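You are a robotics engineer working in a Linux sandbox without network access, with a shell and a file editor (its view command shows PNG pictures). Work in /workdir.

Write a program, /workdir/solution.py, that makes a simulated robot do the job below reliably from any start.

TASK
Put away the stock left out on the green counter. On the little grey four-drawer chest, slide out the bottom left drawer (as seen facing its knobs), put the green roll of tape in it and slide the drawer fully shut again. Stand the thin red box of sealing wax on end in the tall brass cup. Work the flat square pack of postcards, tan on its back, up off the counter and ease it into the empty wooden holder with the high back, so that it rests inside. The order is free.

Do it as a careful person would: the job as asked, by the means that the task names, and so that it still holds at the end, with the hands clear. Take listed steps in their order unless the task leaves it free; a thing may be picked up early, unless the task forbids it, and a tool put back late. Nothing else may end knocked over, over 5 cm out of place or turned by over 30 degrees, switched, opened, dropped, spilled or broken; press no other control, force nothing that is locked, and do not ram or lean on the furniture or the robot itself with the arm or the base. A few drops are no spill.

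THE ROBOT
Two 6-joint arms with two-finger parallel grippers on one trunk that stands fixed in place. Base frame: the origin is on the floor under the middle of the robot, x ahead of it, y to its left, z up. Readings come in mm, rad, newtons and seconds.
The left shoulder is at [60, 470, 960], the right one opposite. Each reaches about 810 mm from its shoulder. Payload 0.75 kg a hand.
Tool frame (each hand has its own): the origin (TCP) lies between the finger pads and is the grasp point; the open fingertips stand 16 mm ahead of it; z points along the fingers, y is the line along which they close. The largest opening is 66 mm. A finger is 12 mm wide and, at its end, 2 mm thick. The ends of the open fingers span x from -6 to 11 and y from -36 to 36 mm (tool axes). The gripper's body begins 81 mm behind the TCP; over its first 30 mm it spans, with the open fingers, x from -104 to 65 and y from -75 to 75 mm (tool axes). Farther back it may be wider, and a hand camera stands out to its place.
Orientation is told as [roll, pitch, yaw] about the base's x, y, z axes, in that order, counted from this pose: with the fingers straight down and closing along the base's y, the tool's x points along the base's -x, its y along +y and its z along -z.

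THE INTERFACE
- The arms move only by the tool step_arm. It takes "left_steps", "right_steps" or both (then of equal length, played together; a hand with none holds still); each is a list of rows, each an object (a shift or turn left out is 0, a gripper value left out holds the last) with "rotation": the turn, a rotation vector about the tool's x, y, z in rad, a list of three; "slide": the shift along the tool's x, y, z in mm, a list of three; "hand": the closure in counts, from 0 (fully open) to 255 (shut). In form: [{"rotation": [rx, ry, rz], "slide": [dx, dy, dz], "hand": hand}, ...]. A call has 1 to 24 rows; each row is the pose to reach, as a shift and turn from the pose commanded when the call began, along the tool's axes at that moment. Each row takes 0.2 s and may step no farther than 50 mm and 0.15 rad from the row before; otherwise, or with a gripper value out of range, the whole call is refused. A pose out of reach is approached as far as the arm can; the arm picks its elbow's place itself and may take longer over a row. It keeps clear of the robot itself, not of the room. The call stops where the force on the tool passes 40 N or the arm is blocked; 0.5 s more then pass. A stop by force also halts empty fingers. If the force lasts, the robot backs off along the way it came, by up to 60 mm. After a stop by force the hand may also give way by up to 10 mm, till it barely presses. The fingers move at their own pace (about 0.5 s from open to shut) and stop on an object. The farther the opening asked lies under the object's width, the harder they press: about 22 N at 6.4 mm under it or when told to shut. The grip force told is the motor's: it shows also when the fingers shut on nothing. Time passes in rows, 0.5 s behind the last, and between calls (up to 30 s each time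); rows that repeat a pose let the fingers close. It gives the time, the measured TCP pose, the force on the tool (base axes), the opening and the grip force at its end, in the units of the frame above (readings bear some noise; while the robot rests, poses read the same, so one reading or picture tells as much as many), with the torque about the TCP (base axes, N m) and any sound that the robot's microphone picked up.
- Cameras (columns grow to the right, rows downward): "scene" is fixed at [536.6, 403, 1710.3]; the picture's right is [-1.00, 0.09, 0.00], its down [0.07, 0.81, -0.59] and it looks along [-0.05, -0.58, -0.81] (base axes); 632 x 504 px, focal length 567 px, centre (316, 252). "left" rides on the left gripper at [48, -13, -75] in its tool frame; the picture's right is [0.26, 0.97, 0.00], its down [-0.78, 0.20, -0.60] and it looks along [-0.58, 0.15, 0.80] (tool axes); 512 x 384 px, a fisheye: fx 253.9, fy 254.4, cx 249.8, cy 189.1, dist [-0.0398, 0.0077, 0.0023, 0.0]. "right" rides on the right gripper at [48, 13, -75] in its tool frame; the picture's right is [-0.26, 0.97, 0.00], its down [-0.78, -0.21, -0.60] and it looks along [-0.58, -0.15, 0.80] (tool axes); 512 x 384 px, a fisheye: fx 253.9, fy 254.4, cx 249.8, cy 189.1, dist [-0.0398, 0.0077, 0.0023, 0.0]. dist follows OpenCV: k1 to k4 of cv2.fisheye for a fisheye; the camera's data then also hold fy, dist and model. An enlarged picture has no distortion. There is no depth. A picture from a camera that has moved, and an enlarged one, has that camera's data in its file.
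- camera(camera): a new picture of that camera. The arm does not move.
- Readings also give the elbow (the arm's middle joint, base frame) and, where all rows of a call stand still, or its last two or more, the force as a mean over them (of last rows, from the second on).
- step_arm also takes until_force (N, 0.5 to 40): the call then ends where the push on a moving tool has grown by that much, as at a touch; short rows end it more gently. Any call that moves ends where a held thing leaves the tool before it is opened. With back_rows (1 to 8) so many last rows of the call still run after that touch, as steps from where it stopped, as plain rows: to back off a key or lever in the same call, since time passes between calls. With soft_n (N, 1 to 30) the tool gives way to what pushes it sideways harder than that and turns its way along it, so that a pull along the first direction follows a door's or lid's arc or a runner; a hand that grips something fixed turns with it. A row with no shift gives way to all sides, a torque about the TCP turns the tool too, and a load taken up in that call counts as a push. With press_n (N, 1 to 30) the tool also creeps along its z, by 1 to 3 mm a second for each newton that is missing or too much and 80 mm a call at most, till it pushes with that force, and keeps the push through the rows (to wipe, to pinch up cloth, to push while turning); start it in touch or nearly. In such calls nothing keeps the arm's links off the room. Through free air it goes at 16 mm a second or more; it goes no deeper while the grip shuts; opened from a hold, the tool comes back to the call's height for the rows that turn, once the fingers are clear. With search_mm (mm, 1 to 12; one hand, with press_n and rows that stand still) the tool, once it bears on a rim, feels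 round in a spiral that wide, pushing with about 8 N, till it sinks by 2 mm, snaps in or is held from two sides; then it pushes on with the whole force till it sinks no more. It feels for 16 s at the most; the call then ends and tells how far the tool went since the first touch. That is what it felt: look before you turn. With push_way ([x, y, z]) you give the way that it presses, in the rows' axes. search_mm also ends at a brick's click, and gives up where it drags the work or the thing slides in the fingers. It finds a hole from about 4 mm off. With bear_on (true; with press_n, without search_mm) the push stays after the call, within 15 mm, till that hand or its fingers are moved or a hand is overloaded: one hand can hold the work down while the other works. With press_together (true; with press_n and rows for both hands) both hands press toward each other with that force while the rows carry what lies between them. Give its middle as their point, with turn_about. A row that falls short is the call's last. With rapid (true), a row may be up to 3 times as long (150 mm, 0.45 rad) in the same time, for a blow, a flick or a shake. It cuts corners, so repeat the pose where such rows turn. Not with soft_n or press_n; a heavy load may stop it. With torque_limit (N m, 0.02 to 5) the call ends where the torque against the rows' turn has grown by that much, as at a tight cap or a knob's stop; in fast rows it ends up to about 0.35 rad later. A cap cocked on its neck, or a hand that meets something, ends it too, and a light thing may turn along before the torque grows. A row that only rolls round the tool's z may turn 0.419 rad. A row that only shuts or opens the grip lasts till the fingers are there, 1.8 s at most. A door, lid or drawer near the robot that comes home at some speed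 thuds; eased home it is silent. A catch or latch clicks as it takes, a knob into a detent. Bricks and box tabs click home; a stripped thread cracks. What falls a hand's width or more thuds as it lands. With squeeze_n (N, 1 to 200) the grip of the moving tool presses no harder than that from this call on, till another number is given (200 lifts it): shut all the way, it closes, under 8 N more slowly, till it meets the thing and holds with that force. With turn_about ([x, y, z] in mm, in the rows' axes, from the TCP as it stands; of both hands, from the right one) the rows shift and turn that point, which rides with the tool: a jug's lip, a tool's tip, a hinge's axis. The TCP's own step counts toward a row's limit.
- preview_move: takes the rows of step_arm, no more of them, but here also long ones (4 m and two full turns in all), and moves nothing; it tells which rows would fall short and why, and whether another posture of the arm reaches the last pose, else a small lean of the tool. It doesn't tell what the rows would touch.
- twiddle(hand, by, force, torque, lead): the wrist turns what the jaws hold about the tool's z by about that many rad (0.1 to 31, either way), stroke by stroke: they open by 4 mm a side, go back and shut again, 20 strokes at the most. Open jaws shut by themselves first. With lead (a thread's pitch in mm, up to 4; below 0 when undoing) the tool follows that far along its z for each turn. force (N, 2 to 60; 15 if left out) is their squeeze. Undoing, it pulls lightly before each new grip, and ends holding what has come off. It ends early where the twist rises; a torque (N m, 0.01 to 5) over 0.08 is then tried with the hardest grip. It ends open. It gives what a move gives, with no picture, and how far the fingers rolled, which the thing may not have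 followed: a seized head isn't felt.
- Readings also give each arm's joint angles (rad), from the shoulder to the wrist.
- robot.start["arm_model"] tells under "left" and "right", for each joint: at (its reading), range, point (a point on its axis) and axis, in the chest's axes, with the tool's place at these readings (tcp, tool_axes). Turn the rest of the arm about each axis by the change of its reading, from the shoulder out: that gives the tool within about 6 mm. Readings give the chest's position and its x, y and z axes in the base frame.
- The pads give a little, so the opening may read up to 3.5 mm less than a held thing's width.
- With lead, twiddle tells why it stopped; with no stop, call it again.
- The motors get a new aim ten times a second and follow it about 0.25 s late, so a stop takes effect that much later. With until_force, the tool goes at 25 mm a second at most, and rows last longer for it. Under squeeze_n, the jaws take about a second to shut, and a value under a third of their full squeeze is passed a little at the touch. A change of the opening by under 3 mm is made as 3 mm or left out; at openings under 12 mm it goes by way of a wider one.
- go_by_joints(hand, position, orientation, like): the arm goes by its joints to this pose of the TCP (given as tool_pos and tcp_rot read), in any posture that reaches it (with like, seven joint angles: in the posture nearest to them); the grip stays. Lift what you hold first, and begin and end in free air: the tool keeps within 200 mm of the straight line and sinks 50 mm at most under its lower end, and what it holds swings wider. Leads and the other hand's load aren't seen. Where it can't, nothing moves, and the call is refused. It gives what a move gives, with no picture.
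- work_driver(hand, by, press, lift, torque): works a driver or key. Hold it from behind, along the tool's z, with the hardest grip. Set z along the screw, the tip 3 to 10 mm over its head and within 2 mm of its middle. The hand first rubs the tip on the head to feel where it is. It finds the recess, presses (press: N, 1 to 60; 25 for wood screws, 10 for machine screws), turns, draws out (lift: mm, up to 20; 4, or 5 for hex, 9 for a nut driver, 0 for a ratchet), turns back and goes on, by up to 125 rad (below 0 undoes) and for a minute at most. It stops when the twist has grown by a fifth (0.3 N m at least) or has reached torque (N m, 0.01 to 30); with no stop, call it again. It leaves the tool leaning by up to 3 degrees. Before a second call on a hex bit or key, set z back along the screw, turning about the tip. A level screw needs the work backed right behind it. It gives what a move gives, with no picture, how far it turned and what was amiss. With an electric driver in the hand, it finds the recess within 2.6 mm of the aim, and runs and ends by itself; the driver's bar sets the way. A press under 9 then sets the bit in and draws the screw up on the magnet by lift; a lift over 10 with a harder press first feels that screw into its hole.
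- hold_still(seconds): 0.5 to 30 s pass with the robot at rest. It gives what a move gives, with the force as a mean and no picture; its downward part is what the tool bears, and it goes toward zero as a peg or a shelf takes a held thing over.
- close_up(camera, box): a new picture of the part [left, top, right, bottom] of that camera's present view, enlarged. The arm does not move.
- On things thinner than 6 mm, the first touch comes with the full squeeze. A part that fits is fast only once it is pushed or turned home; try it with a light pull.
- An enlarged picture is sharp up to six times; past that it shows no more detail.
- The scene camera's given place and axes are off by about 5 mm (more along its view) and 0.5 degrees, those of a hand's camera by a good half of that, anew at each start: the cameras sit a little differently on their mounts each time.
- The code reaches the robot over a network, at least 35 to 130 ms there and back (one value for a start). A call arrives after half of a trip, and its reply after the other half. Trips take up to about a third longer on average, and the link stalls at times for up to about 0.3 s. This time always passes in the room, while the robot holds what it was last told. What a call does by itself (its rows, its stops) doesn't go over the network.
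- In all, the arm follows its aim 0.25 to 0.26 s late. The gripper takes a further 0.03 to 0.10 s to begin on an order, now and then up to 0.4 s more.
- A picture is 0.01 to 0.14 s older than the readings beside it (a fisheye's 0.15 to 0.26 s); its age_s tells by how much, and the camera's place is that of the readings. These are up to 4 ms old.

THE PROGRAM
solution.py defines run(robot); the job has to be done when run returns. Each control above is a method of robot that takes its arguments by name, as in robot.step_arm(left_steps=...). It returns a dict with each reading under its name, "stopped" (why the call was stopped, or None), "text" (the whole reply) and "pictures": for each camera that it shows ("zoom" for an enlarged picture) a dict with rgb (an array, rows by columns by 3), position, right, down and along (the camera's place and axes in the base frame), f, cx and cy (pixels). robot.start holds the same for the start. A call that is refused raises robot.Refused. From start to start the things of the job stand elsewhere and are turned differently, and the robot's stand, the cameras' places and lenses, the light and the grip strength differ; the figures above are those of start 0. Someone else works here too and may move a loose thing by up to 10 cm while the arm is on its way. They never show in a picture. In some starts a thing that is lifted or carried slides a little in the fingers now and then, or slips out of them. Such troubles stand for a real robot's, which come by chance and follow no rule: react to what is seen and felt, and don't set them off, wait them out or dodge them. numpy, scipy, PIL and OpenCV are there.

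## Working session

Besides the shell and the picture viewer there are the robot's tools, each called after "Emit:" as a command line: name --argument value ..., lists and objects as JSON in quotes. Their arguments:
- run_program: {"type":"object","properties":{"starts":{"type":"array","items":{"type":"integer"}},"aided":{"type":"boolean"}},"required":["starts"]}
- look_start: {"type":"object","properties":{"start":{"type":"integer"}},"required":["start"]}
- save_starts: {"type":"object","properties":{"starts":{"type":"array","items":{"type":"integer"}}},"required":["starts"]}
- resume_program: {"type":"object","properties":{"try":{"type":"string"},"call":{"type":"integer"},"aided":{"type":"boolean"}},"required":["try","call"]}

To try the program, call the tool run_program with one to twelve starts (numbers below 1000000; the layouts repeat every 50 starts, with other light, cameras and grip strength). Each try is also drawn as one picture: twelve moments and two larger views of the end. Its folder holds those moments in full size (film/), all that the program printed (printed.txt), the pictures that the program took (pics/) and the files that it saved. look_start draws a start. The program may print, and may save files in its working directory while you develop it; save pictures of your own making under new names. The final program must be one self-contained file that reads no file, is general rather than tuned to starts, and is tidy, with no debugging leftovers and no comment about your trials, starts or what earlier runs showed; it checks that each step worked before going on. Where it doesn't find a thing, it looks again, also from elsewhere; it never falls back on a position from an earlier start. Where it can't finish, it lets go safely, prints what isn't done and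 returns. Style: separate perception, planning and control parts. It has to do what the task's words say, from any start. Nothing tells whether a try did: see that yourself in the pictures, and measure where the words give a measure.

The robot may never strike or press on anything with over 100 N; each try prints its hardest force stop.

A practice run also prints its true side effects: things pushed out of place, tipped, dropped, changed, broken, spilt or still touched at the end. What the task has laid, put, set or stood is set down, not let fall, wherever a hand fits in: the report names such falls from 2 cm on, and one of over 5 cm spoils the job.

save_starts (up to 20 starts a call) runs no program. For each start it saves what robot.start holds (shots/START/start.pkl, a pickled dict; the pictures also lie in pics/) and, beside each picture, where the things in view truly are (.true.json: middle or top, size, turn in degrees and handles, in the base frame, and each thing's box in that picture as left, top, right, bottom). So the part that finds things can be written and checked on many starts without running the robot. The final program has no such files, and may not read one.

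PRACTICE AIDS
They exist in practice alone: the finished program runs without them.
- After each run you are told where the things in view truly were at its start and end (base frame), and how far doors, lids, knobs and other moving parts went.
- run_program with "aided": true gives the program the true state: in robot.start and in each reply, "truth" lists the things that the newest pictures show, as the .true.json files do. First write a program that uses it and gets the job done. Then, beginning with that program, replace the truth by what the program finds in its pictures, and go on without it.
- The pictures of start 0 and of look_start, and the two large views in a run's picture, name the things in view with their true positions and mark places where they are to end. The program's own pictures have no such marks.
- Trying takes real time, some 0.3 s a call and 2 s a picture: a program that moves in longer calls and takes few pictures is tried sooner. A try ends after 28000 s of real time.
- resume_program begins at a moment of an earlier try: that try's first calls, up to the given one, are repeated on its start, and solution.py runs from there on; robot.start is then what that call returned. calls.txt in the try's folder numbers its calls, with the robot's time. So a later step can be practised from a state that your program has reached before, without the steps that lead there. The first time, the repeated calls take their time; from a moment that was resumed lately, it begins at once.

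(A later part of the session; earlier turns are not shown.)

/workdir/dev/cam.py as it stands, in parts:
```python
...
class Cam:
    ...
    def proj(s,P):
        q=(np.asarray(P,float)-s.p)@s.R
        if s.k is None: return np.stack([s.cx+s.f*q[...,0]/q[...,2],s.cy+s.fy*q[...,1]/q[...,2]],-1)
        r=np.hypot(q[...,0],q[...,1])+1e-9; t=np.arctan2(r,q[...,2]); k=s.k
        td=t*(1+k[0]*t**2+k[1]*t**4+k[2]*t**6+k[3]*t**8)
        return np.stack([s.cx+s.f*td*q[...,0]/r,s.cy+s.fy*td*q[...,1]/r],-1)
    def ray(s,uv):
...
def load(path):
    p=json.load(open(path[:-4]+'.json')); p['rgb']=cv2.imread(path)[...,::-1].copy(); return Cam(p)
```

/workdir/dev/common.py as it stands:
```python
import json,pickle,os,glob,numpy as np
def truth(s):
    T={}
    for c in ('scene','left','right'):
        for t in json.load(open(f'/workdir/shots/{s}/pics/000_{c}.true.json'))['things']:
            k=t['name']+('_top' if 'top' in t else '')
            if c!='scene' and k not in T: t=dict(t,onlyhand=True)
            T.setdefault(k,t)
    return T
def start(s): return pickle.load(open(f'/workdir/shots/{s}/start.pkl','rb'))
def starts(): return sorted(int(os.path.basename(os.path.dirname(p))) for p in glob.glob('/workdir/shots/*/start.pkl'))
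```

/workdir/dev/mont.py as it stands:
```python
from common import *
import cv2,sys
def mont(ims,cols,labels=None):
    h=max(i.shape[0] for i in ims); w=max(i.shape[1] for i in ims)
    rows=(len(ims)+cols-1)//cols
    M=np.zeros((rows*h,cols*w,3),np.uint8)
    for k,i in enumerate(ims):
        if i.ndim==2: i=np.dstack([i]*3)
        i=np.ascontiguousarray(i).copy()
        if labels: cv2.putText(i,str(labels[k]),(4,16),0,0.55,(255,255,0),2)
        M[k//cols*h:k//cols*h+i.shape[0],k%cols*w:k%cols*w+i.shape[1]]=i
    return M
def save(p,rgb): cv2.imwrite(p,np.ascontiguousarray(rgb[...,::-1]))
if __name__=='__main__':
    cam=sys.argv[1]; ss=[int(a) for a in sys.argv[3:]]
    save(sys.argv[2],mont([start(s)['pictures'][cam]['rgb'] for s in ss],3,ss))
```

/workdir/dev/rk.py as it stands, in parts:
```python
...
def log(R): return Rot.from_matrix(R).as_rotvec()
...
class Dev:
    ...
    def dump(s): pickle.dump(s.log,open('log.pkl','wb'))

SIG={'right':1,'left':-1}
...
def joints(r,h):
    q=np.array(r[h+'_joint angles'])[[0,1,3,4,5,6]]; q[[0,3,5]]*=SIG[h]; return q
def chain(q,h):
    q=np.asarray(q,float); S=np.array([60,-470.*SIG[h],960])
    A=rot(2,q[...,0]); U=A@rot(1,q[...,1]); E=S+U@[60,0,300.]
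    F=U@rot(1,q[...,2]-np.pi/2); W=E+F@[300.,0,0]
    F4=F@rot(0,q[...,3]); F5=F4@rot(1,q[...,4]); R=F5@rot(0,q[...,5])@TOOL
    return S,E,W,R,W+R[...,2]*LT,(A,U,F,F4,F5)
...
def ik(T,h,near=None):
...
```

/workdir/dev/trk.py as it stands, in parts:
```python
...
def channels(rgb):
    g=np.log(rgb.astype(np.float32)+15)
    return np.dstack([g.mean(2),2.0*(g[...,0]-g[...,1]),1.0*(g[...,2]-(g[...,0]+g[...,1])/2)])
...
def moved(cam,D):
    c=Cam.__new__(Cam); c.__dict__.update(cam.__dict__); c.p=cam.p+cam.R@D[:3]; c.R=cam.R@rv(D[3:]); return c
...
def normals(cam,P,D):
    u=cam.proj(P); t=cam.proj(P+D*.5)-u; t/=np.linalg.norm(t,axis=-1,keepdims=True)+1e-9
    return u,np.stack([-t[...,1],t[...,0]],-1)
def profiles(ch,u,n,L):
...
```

View /tmp/a.png

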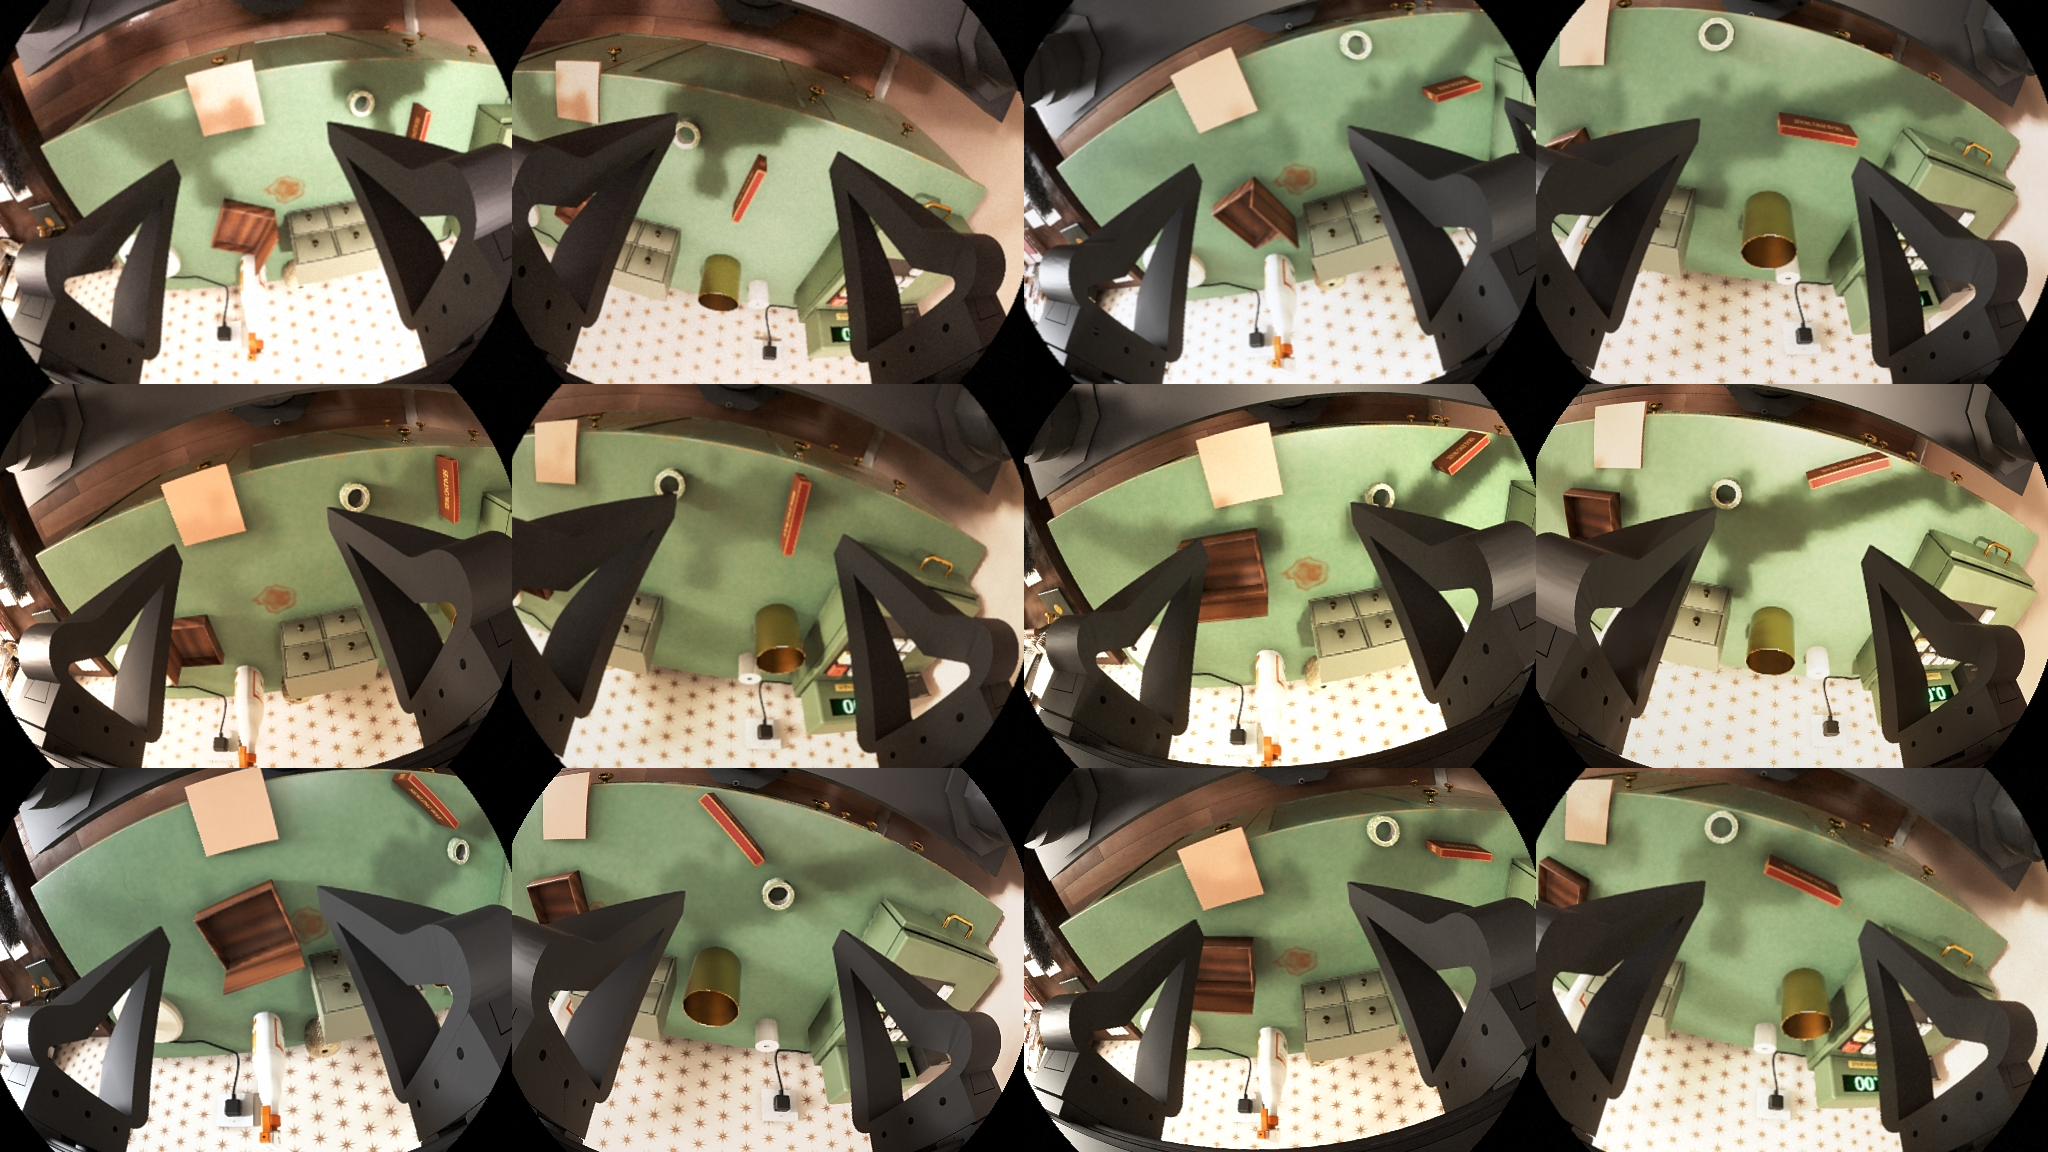

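```bash
cd /workdir/dev; cat > /tmp/ff.py <<'E'
import sys; sys.path.insert(0,'/workdir/dev')
from trk import *
from common import *
from mont import *
import pickle
from scipy.optimize import least_squares
def mount(h):
    s=SIG[h]; R=np.array([[-0.2560*s,0.9667,0.0],[-0.7760,-0.2055*s,-0.5962],[-0.5764,-0.1527*s,0.8028]]).T
    u,_,v=np.linalg.svd(R); return u@v,np.array([48,13.*s,-75])
pics=[]
for s in starts():
    st=start(s)
    for h in SIG: pics.append(((s,h),st['pictures'][h],66.))
for run,s in (('005_start8',8),('006_start8',8),('006_start14',14)):
    L=pickle.load(open(f'/workdir/runs/{run}/log.pkl','rb')); seen=set()
    for i,e in enumerate(L[1:]):
        for h in SIG:
            g=e['r'][h+'_opening']
            if h in e['pics'] and (h,round(g/3)) not in seen: seen.add((h,round(g/3))); pics.append(((s,h),e['pics'][h],g)); print(run,i,h,g)
def cam(key,p):
    c=Cam(p); c.R,c.p=mount(key[1]); return c
D=[(k,cam(k,p),channels(p['rgb']),g) for k,p,g in pics]
c=[d for d in D if d[0]==(8,'right')][1][1]
def px(x,y): return np.array([(x+.5)/3-.5,(y+.5)/3-.5+90])
def ony(u,y): d=c.ray(u); return c.p+d*(y-c.p[1])/d[1]
print(ony(px(1228,712),33),ony(px(455,790),-33),ony(px(1405,154),33+22))
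ims=[]
for k,c,ch,g in D[120:]:
    if k==(8,'right'): ims.append(cv2.resize(cv2.convertScaleAbs(c.rgb[90:],alpha=1.8),None,fx=2,fy=2,interpolation=cv2.INTER_CUBIC))
save('/tmp/a.png',mont(ims[:6],2))
pickle.dump(pics,open('/tmp/fpics.pkl','wb'))
E
python3 /tmp/ff.py
```

```text
005_start8 9 right 66.0
005_start8 13 right 0.0
005_start8 27 right 49.0
005_start8 29 right 33.0
005_start8 31 right 16.0
005_start8 35 right 27.0
006_start8 2 left 66.0
006_start8 3 right 66.0
006_start14 2 left 66.1
006_start14 3 right 66.1
[ -4.25641592  33.         -61.30892273] [-14.42302682 -33.         -57.26480878] [ 21.99821396  55.         -38.19686736]
```

View /tmp/a.png

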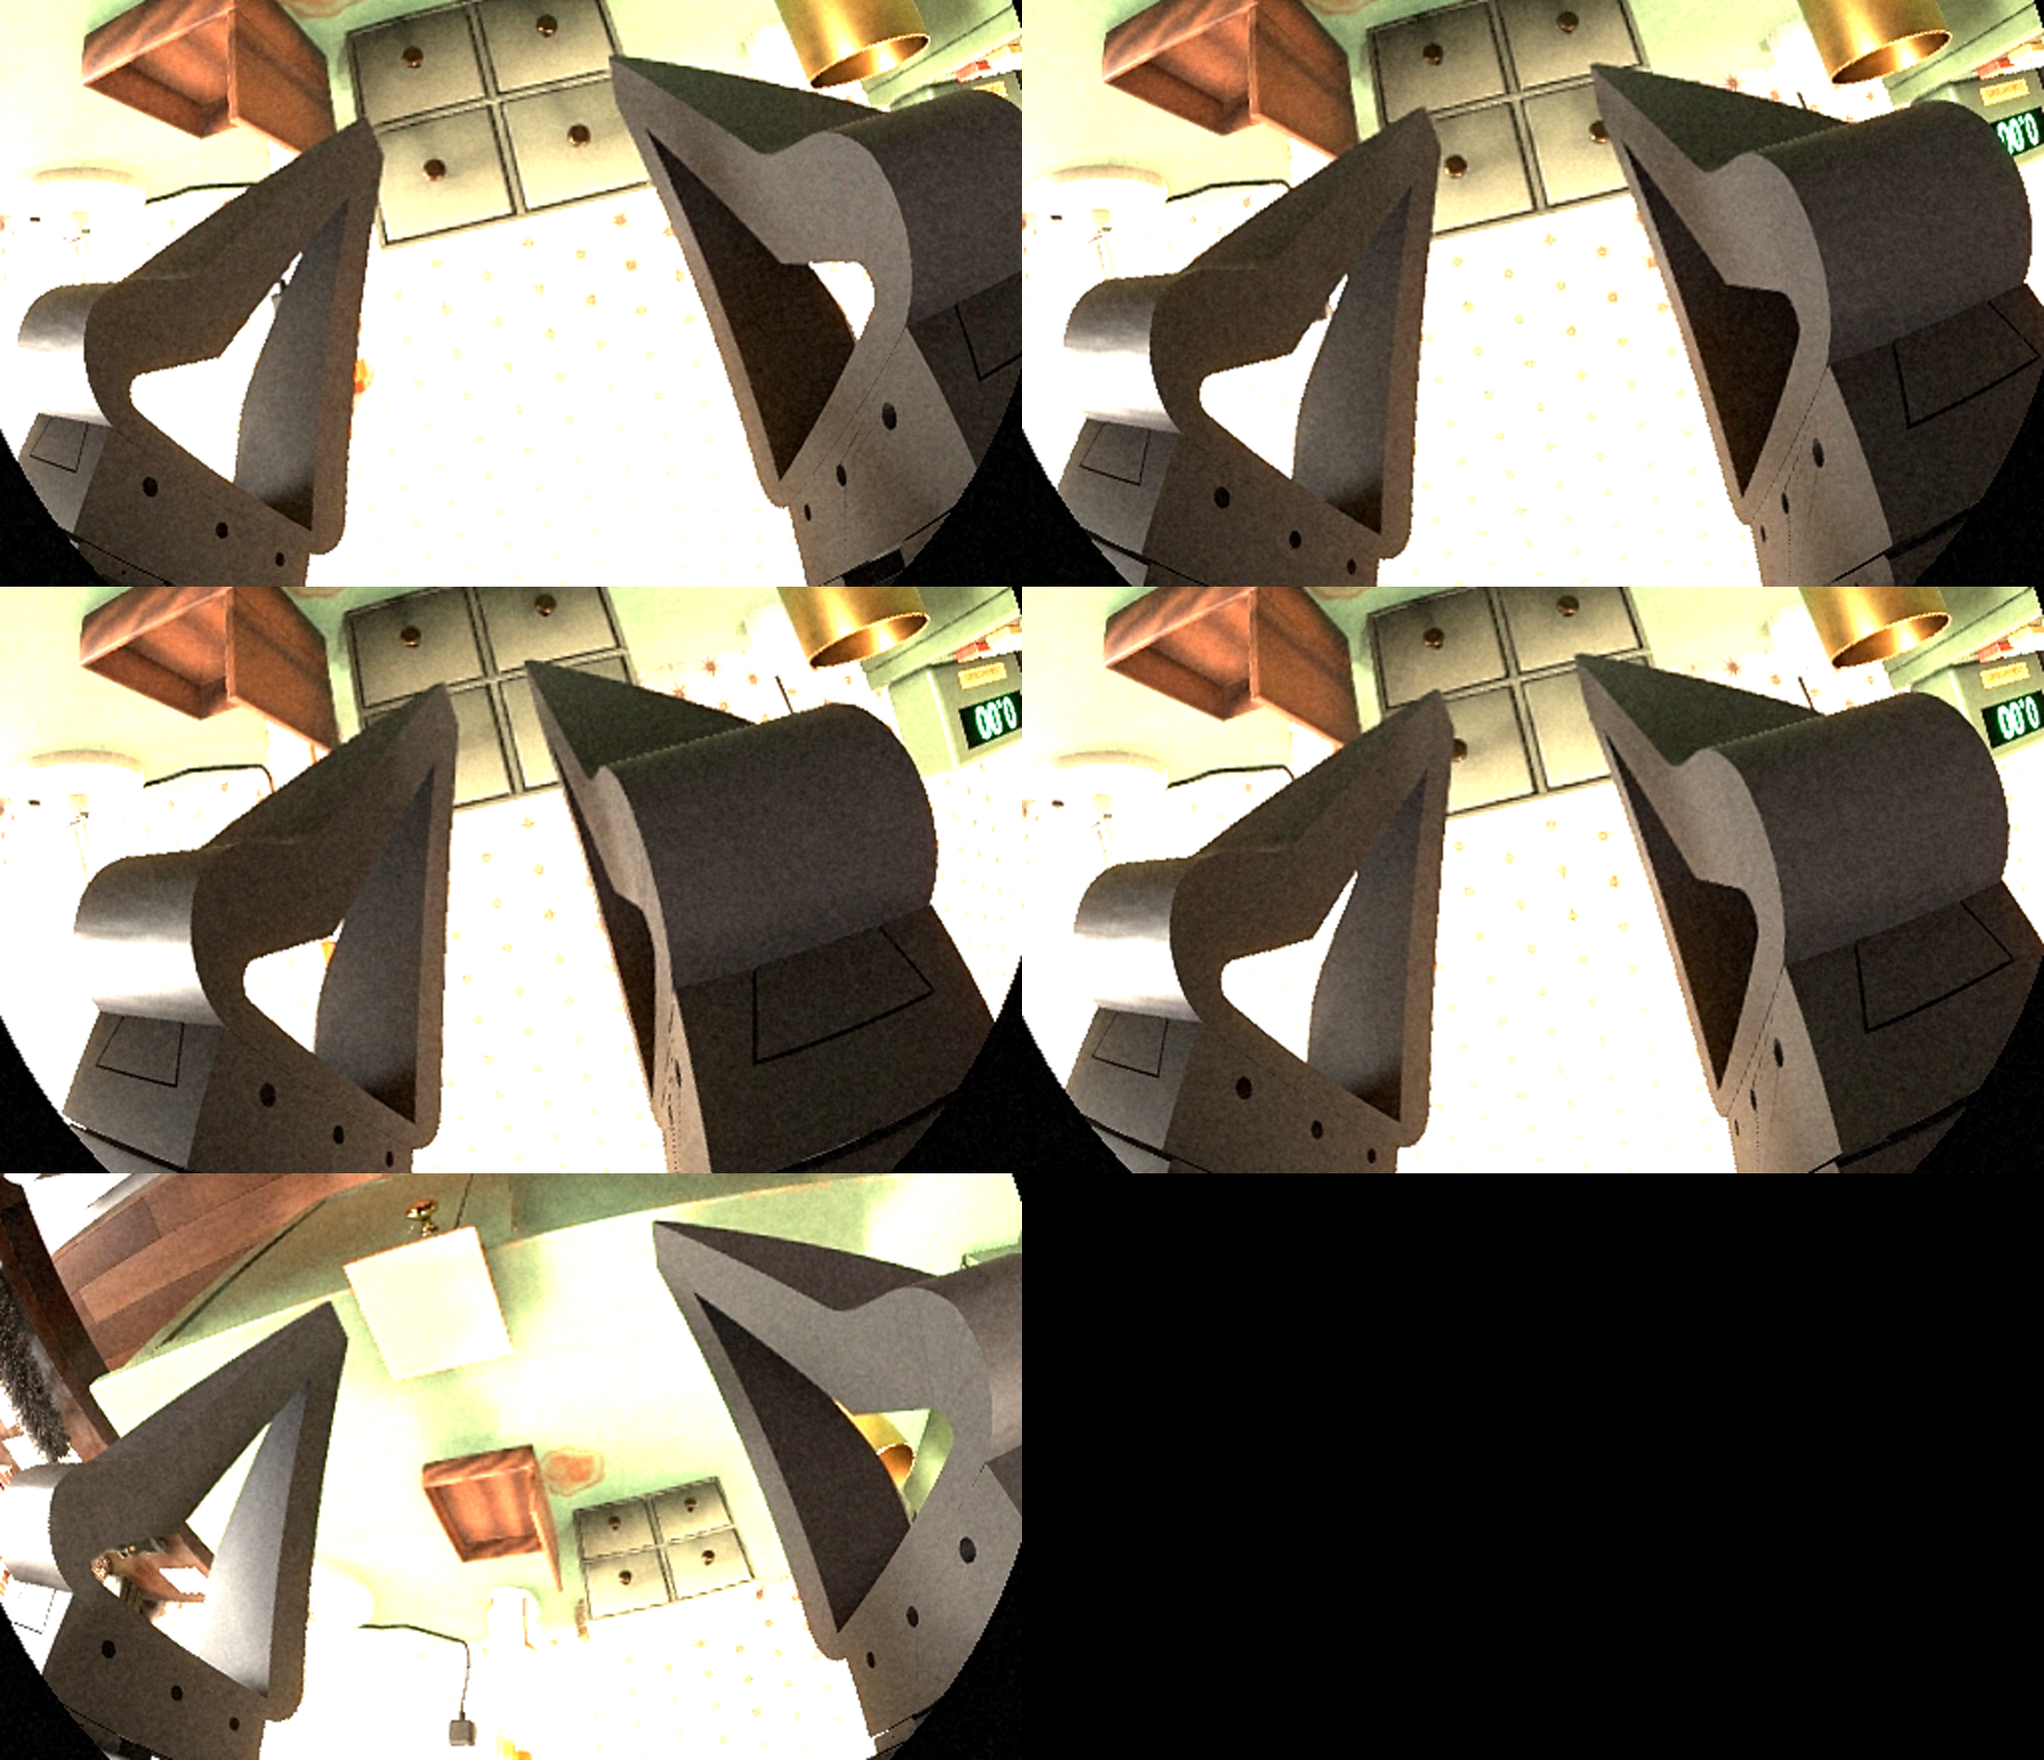

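```bash
cd /workdir/dev; cat > /tmp/ff2.py <<'E'
import sys; sys.path.insert(0,'/workdir/dev')
from trk import *
from common import *
from mont import *
import pickle
np.set_printoptions(precision=2,suppress=True,linewidth=170)
def mount(h):
    s=SIG[h]; R=np.array([[-0.2560*s,0.9667,0.0],[-0.7760,-0.2055*s,-0.5962],[-0.5764,-0.1527*s,0.8028]]).T
    u,_,v=np.linalg.svd(R); return u@v,np.array([48,13.*s,-75])
pics=[p for p in pickle.load(open('/tmp/fpics.pkl','rb')) if p[2]>10]
def cam(key,p):
    c=Cam(p); c.R,c.p=mount(key[1]); return c
D=[(k,cam(k,p),channels(p['rgb']),g) for k,p,g in pics]
keys=sorted({d[0] for d in D}); M={k:np.zeros(7) for k in keys}
th=np.array([9.5,.7,17, 1.5,0,14, -15,5, 19,14.])
def model(th,g):
    n,f,a,c=th[:3],th[3:6],np.r_[th[6:8],-48],np.r_[th[8:10],-17]
    P=[];T=[]
    for u,v,t in ((f,a,np.linspace(.04,1,22)),(n,f,np.linspace(.2,.8,6)),(n,c,np.linspace(.08,1,14))):
        P.append(u+(v-u)*t[:,None]); T.append(np.tile((v-u)/np.linalg.norm(v-u),(len(t),1)))
    P=np.concatenate(P)+[0,g/2,0];T=np.concatenate(T)
    return np.r_[P,P*[1,-1,1]],np.r_[T,T*[1,-1,1]]
def mv(c,d):
    c=moved(c,d[:6]); c.f=c.f*(1+d[6]); c.fy=c.fy*(1+d[6]); return c
sig=np.array([3,3,3,.005,.005,.005,float(sys.argv[1])])
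for it,L in enumerate([26,20,12,8,6,4,3,3,3,3]):
    N=10+7*len(keys); H=np.zeros((N,N)); b=np.zeros(N); res=[]
    for k,c0,ch,g in D:
        d=M[k]; c=mv(c0,d); P,T=model(th,g); u,n=normals(c,P,T)
        off,st=profiles(ch,u,n,L); q=st**2/(st**2+.15**2)*np.exp(-.5*(off/L)**2); i=q.argmax(1); a=np.arange(len(P)); r=off[a,i]; w=q[a,i]/(1+(r/(L/3))**2)
        J=np.c_[np.stack([((c.proj(model(th+e,g)[0])-u)*n).sum(1)/.01 for e in np.eye(10)*.01],1),np.stack([((mv(c0,d+e).proj(P)-u)*n).sum(1)/e.sum() for e in np.diag([.01]*3+[1e-4]*4)],1)]
        ix=np.r_[np.arange(10),10+7*keys.index(k)+np.arange(7)]
        H[np.ix_(ix,ix)]+=J.T@(J*w[:,None]); b[ix]+=J.T@(w*r); res.append(r)
    pr=np.r_[np.full(10,1e-3 if it>2 else 1e5),np.tile(sig**-2.,len(keys))]; x0=np.r_[np.zeros(10),np.concatenate([M[k] for k in keys])]
    x=np.linalg.solve(H+np.diag(pr),b-pr*x0); th+=x[:10]
    for j,k in enumerate(keys): M[k]+=x[10+7*j:17+7*j]
    res=np.array(res); print(L,th,np.median(np.abs(res)))
print(np.median(res,0))
for h in SIG:
    A=np.array([M[k] for k in keys if k[1]==h])*[1,1,1,1000,1000,1000,100]; print(h,A.mean(0),A.std(0))
for k in ((8,'left'),(8,'right'),(14,'left'),(14,'right')): print(k,M[k]*[1,1,1,1000,1000,1000,100])
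E
python3 /tmp/ff2.py 1e-5; python3 /tmp/ff2.py 0.02 | tail -8
```

```text
26 [  9.51   0.71  17.     1.5    0.01  14.   -15.01   4.99  18.99  14.  ] 5.046515893191099
20 [  9.53   0.72  17.01   1.5    0.02  14.   -15.02   4.97  18.99  14.  ] 1.078177236020565
12 [  9.55   0.73  17.01   1.5    0.03  13.99 -15.04   4.94  18.98  13.99] 0.7626095116138458
8 [  8.21   0.72  17.33  -1.37   0.28  15.94 -22.86   6.18  15.33  15.36] 0.685973510146141
6 [  8.4    0.75  16.66  -1.25   0.28  15.45 -23.55   6.32  15.22  15.1 ] 0.26831062138080597
4 [  8.54   0.68  16.33  -1.11   0.2   15.16 -23.47   6.25  15.28  14.84] 0.14551039040088654
3 [  8.6    0.64  16.2   -1.05   0.16  15.04 -23.4    6.21  15.31  14.71] 0.1334143877029419
3 [  8.62   0.62  16.16  -1.03   0.15  14.99 -23.38   6.2   15.33  14.64] 0.13306429982185364
3 [  8.64   0.61  16.11  -1.02   0.14  14.98 -23.38   6.2   15.35  14.58] 0.13238243013620377
3 [  8.64   0.61  16.1   -1.02   0.14  14.97 -23.37   6.2   15.35  14.58] 0.13156194984912872
[ 0.07  0.03  0.07  0.08  0.07  0.05  0.04  0.05  0.05  0.06  0.04  0.02  0.03 -0.   -0.01  0.02  0.02 -0.02 -0.01 -0.03 -0.13 -0.17 -0.05 -0.1  -0.07 -0.07 -0.06 -0.07
  0.09  0.1   0.09  0.11  0.07  0.11  0.04  0.02  0.04  0.02  0.   -0.04 -0.02 -0.02  0.05  0.07  0.07  0.07  0.08  0.06  0.07  0.04 -0.01 -0.   -0.02 -0.04 -0.07 -0.03
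 -0.07 -0.07 -0.08 -0.08 -0.05 -0.07  0.    0.   -0.06 -0.06 -0.06 -0.04 -0.02  0.    0.12  0.15  0.12  0.12  0.09  0.04  0.04  0.02  0.02  0.03  0.01  0.03  0.01  0.01]
right [-0.46  0.03  0.89  0.28  1.68 -3.    0.  ] [1.68 2.31 3.74 1.42 4.17 6.95 0.  ]
left [ 0.48  0.18 -0.74 -0.6   1.99 -1.39 -0.  ] [1.45 1.64 3.35 1.38 1.47 2.63 0.  ]
(8, 'left') [-0.24  1.99  3.7  -2.5   3.53 -5.18  0.  ]
(8, 'right') [ 0.54  1.69  1.42  3.79  1.01  3.63 -0.  ]
(14, 'left') [ 1.03 -1.78  2.81 -1.17  1.52 -0.94  0.  ]
(14, 'right') [ 0.85  1.26  0.21  0.05  0.52  0.89 -0.  ]
  0.07  0.09  0.07  0.1   0.07  0.1   0.05  0.01  0.05  0.02  0.02 -0.   -0.01 -0.03  0.05  0.07  0.09  0.08  0.09  0.07  0.08  0.05 -0.    0.   -0.02 -0.04 -0.06 -0.03
 -0.07 -0.06 -0.08 -0.08 -0.06 -0.06 -0.01  0.01 -0.06 -0.05 -0.03 -0.02 -0.02  0.02  0.1   0.14  0.13  0.12  0.09  0.04  0.05  0.02  0.02  0.01  0.    0.02  0.01 -0.03]
right [-0.55  0.04  0.72  0.31  1.7  -3.06  0.3 ] [1.72 2.19 2.87 1.42 4.16 7.04 1.13]
left [ 0.47  0.18 -0.56 -0.61  1.92 -1.44 -0.03] [1.45 1.63 2.46 1.38 1.45 2.64 0.92]
(8, 'left') [-0.27  2.14  2.62 -1.07  3.66 -5.5   1.21]
(8, 'right') [ 0.54  1.61  2.06  3.06  1.33  3.61 -0.52]
(14, 'left') [ 1.   -1.67  1.74 -0.21  1.73 -1.26  1.19]
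(14, 'right') [ 0.86  1.26  0.36  0.01  0.64  0.96 -0.02]
```

```bash
cd /workdir/dev
python3 mont.py scene /tmp/a.png 1 2 3 4 5 6 7 8 9; python3 - <<'E'
import json
print(json.load(open('/workdir/runs/005_start8/pics/002_zoom.json')))
print(json.load(open('/workdir/runs/005_start8/pics/000_scene.json')))
from common import *
import numpy as np
A=np.array([[*start(s)['pictures']['scene']['position'],start(s)['pictures']['scene']['f']] for s in starts()]); print(A[:12].round())
E
```

```text
{'position': [245.3, -686.9, 1466.8], 'right': [0.9399, -0.3415, 0.0], 'down': [-0.1923, -0.5292, -0.8264], 'along': [0.2822, 0.7767, -0.563], 'f': 2166.8, 'cx': -103.4, 'cy': -186.8, 'age_s': 0.033}
{'position': [245.3, -686.9, 1466.8], 'right': [0.9399, -0.3415, 0.0], 'down': [-0.1923, -0.5292, -0.8264], 'along': [0.2822, 0.7767, -0.563], 'f': 614.8, 'cx': 316.0, 'cy': 252.0, 'age_s': 0.023}
[[ 537.  403. 1710.  567.]
 [ 456. -799. 1956.  692.]
 [ 635.  406. 1781.  496.]
 [ 448. -704. 1979.  692.]
 [ 535.  470. 1617.  571.]
 [ 333. -701. 1552.  601.]
 [ 618.  388. 1765.  547.]
 [ 316. -697. 1625.  561.]
 [ 245. -687. 1467.  615.]
 [ 587.  364. 1675.  557.]
 [ 479. -552. 1707.  592.]
 [ 542.  456. 1722.  497.]]
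```

View /tmp/a.png

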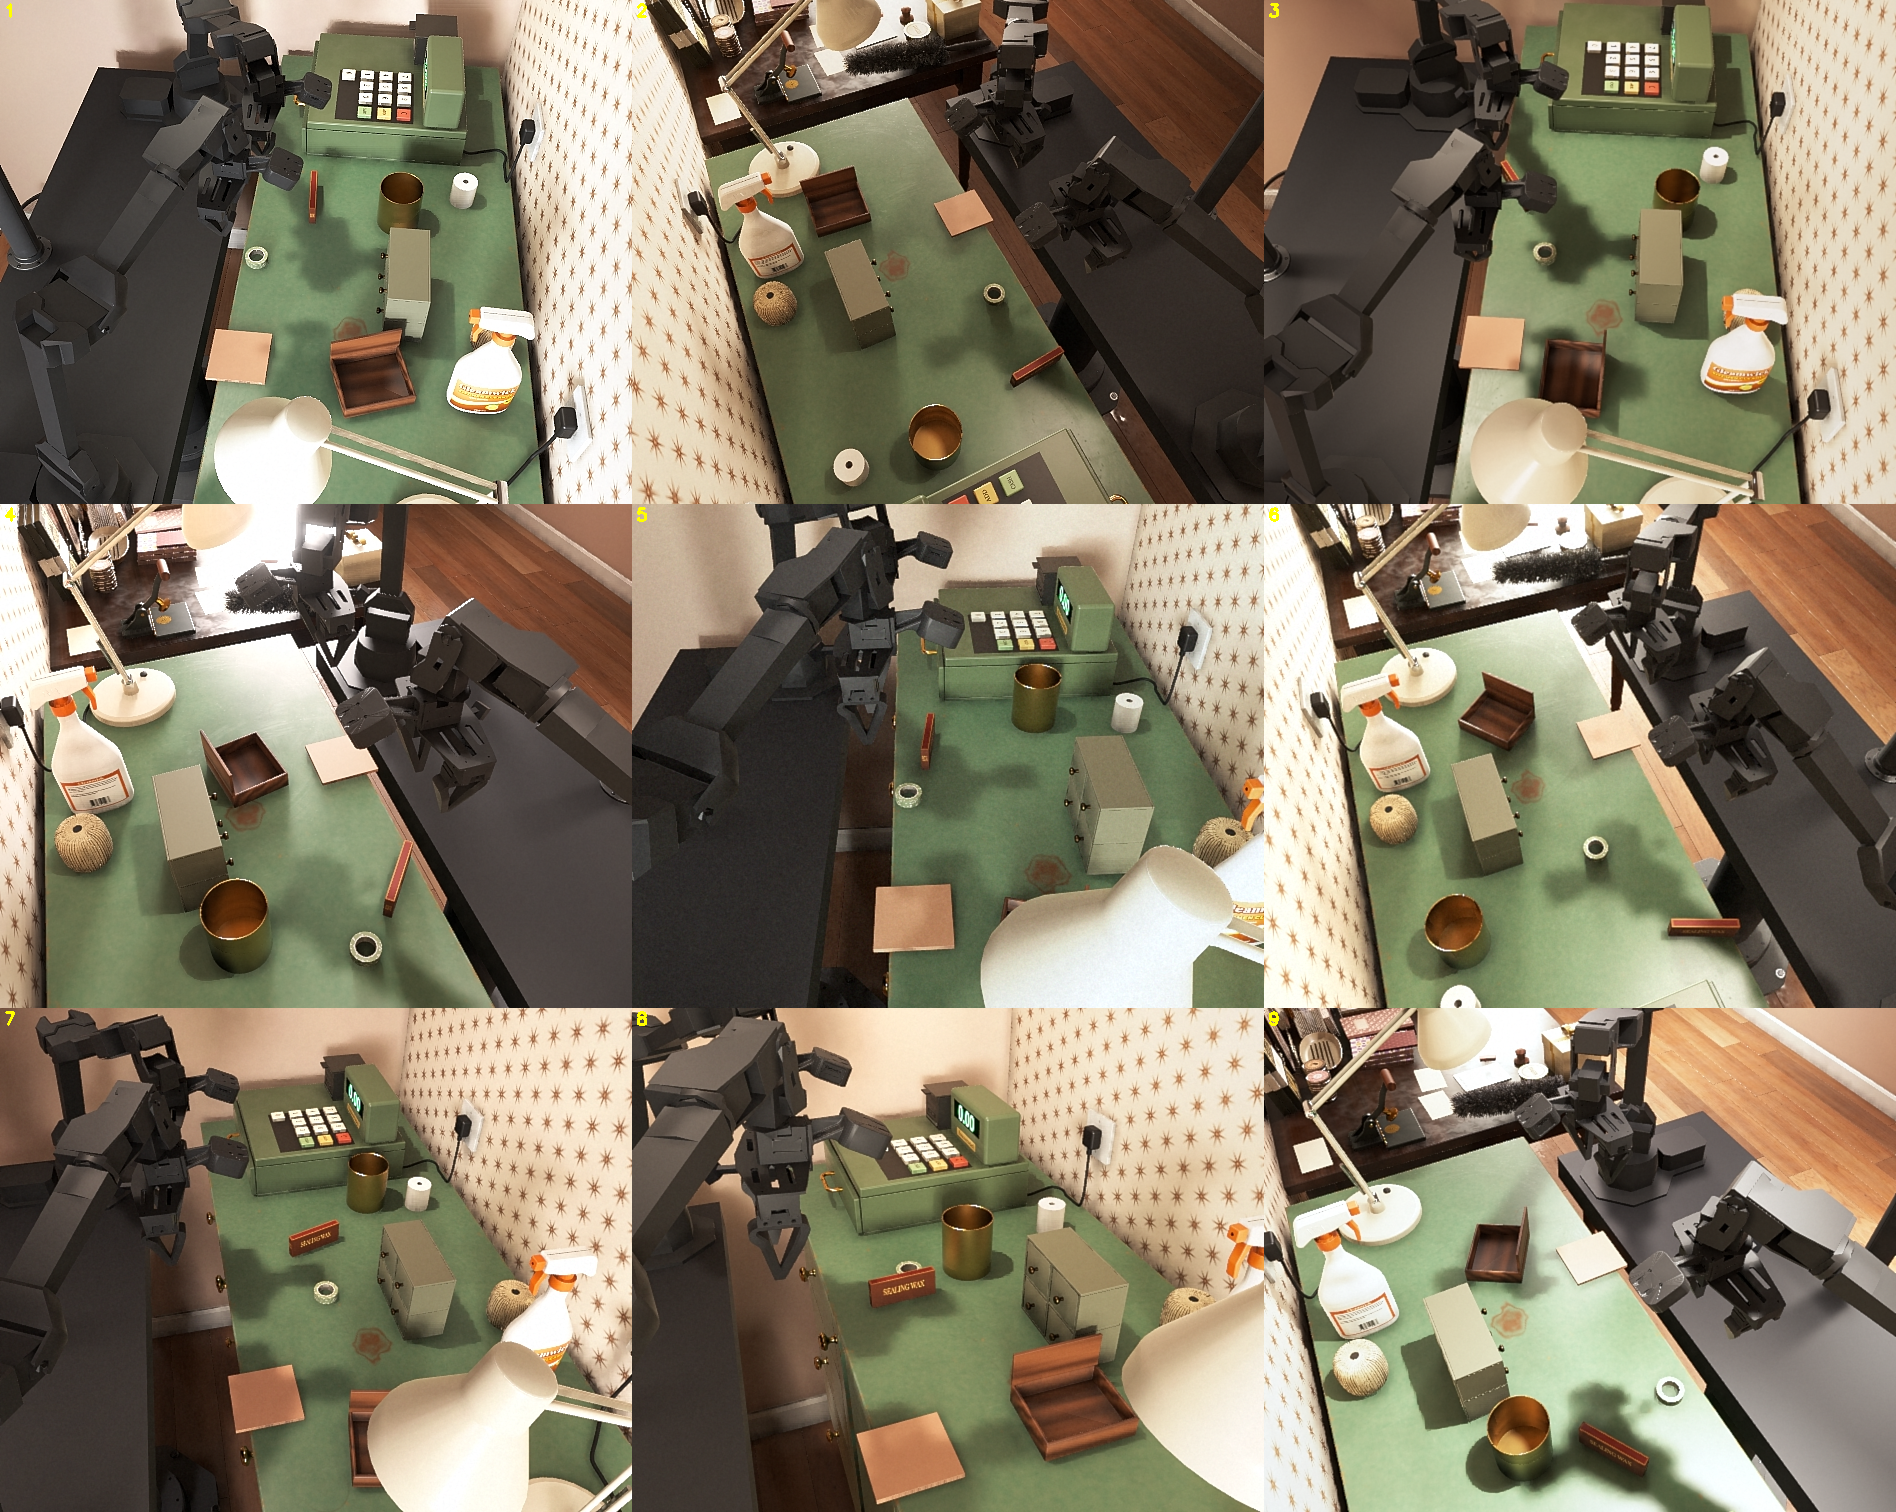

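```bash
cd /workdir/dev; cat > /tmp/db.py <<'E'
import sys; sys.path.insert(0,'/workdir/dev')
from rk import *
import pickle
from scipy.optimize import least_squares
np.set_printoptions(precision=2,suppress=True,linewidth=170)
R=[]
for ri,run in enumerate(('006_start8','006_start14','007_start8')):
    L=pickle.load(open(f'/workdir/runs/{run}/log.pkl','rb'))
    for a,b in zip(L,L[1:]):
        if b['tag']!='move': continue
        for h in SIG:
            if h not in a['C'] or np.allclose(a['C'][h],b['C'][h]): continue
            q=joints(b['r'],h); qc=ik(b['C'][h],h); dq=q-joints(a['r'],h)
            if qc is None: continue
            S,E,W,Rt,P,(A,U,F,F4,F5)=chain(q,h); ax=[A[:,2],A[:,1],A[:,1],F[:,0],F4[:,1],F5[:,0]]; pt=[S,S,E,W,W,W]
            H=W+Rt[:,2]*80
            lev=np.array([[-np.cross(x,Q-p)[2]*(j<k) for Q,k in ((E,2),(W,3),(H,6))] for j,(x,p) in enumerate(zip(ax,pt))])
            R.append((ri*2+(h=='left'),(q-qc)*1000,dq*1000,lev/100))
g=np.array([r[0] for r in R]); e=np.array([r[1] for r in R]); dq=np.array([r[2] for r in R]); lev=np.array([r[3] for r in R])
mass=np.array([.9,.7,.8]); load=lev@mass
for j in range(6):
    for grp in (None,0,1,2,3):
        m=(np.abs(dq[:,j])>6)&((g==grp) if grp is not None else True); d=np.sign(dq[m,j]); l=load[m,j]
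        A=np.c_[0*l+1,l,-d,-d*np.abs(l)]
        r=least_squares(lambda x:np.r_[A@x-e[m,j],x*.3],np.zeros(4),loss='soft_l1',f_scale=1.5)
        print(j,grp,m.sum(),r.x,'res',np.percentile(np.abs(r.fun),[50,90]),'load',np.percentile(l,[5,95]))
E
python3 /tmp/db.py
```

```text
0 None 100 [-0.31 -0.    3.32  0.  ] res [1.4  5.08] load [0. 0.]
0 0 25 [-0.37  0.    3.51  0.  ] res [1.36 4.18] load [0. 0.]
0 1 24 [ 0.45 -0.    2.98  0.  ] res [0.79 4.1 ] load [0. 0.]
0 2 25 [-0.84  0.    3.16  0.  ] res [1.05 5.72] load [0. 0.]
0 3 24 [-0.56 -0.    3.97  0.  ] res [1.04 4.65] load [0. 0.]
1 None 107 [ 5.35  2.18 12.61  0.86] res [1.78 7.67] load [ 2.52 10.53]
1 0 25 [ 3.14  2.52 15.17  0.62] res [1.33 5.04] load [ 1.71 10.74]
1 1 24 [11.49  1.47  7.67  1.24] res [1.87 8.31] load [ 3.1  10.51]
1 2 25 [ 4.48  2.18 13.87  0.71] res [ 1.13 10.5 ] load [ 1.65 10.61]
1 3 23 [7.04 1.99 4.37 2.08] res [2.11 5.8 ] load [2.7  9.73]
2 None 139 [-24.67   6.78   9.22  -0.11] res [ 3.27 10.04] load [4.17 4.82]
2 0 25 [-1.11  0.78 -3.76  3.29] res [ 2.5 10.2] load [3.96 4.81]
2 1 23 [-3.2   2.57  5.51  0.87] res [2.76 9.62] load [4.39 4.87]
2 2 25 [0.06 0.71 2.23 1.87] res [ 2.06 13.58] load [4.37 4.92]
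2 3 24 [-0.49  1.35  0.65  1.7 ] res [3.17 9.12] load [4.32 4.75]
3 None 108 [-0.85 15.75  3.89 -0.35] res [2.97 9.28] load [-0.31  0.37]
3 0 25 [-0.29  6.21  5.69  2.24] res [2.16 8.8 ] load [-0.04  0.39]
3 1 24 [-2.91  4.29  3.01  2.88] res [1.96 6.72] load [-0.31  0.1 ]
3 2 24 [1.7  4.67 6.96 7.64] res [2.45 9.1 ] load [0.   0.47]
3 3 24 [-0.2  18.38  3.55 -2.51] res [1.52 5.57] load [-0.4   0.03]
4 None 111 [ 1.25  0.13  6.08 -5.53] res [3.5  8.28] load [-0.03  0.42]
4 0 25 [ 1.38 11.49  5.64  0.76] res [3.45 6.74] load [-0.04  0.49]
4 1 24 [-0.71  3.17  4.93 -5.13] res [2.43 5.06] load [0.06 0.39]
4 2 25 [ 0.87  2.28  6.41 -1.01] res [1.92 7.13] load [-0.03  0.4 ]
4 3 24 [  2.55  -2.62   5.84 -10.38] res [1.89 9.17] load [-0.03  0.38]
5 None 124 [-0.03  0.    4.09  0.  ] res [ 3.64 10.44] load [-0.  0.]
5 0 25 [-1.75  0.    4.48  0.  ] res [3.58 9.43] load [-0.  0.]
5 1 25 [2.37 0.   4.81 0.  ] res [2.64 9.77] load [-0.  0.]
5 2 25 [-2.44  0.    4.22  0.  ] res [ 3.48 12.03] load [-0.  0.]
5 3 24 [1.5  0.   7.38 0.  ] res [2.52 6.79] load [-0.  0.]
```

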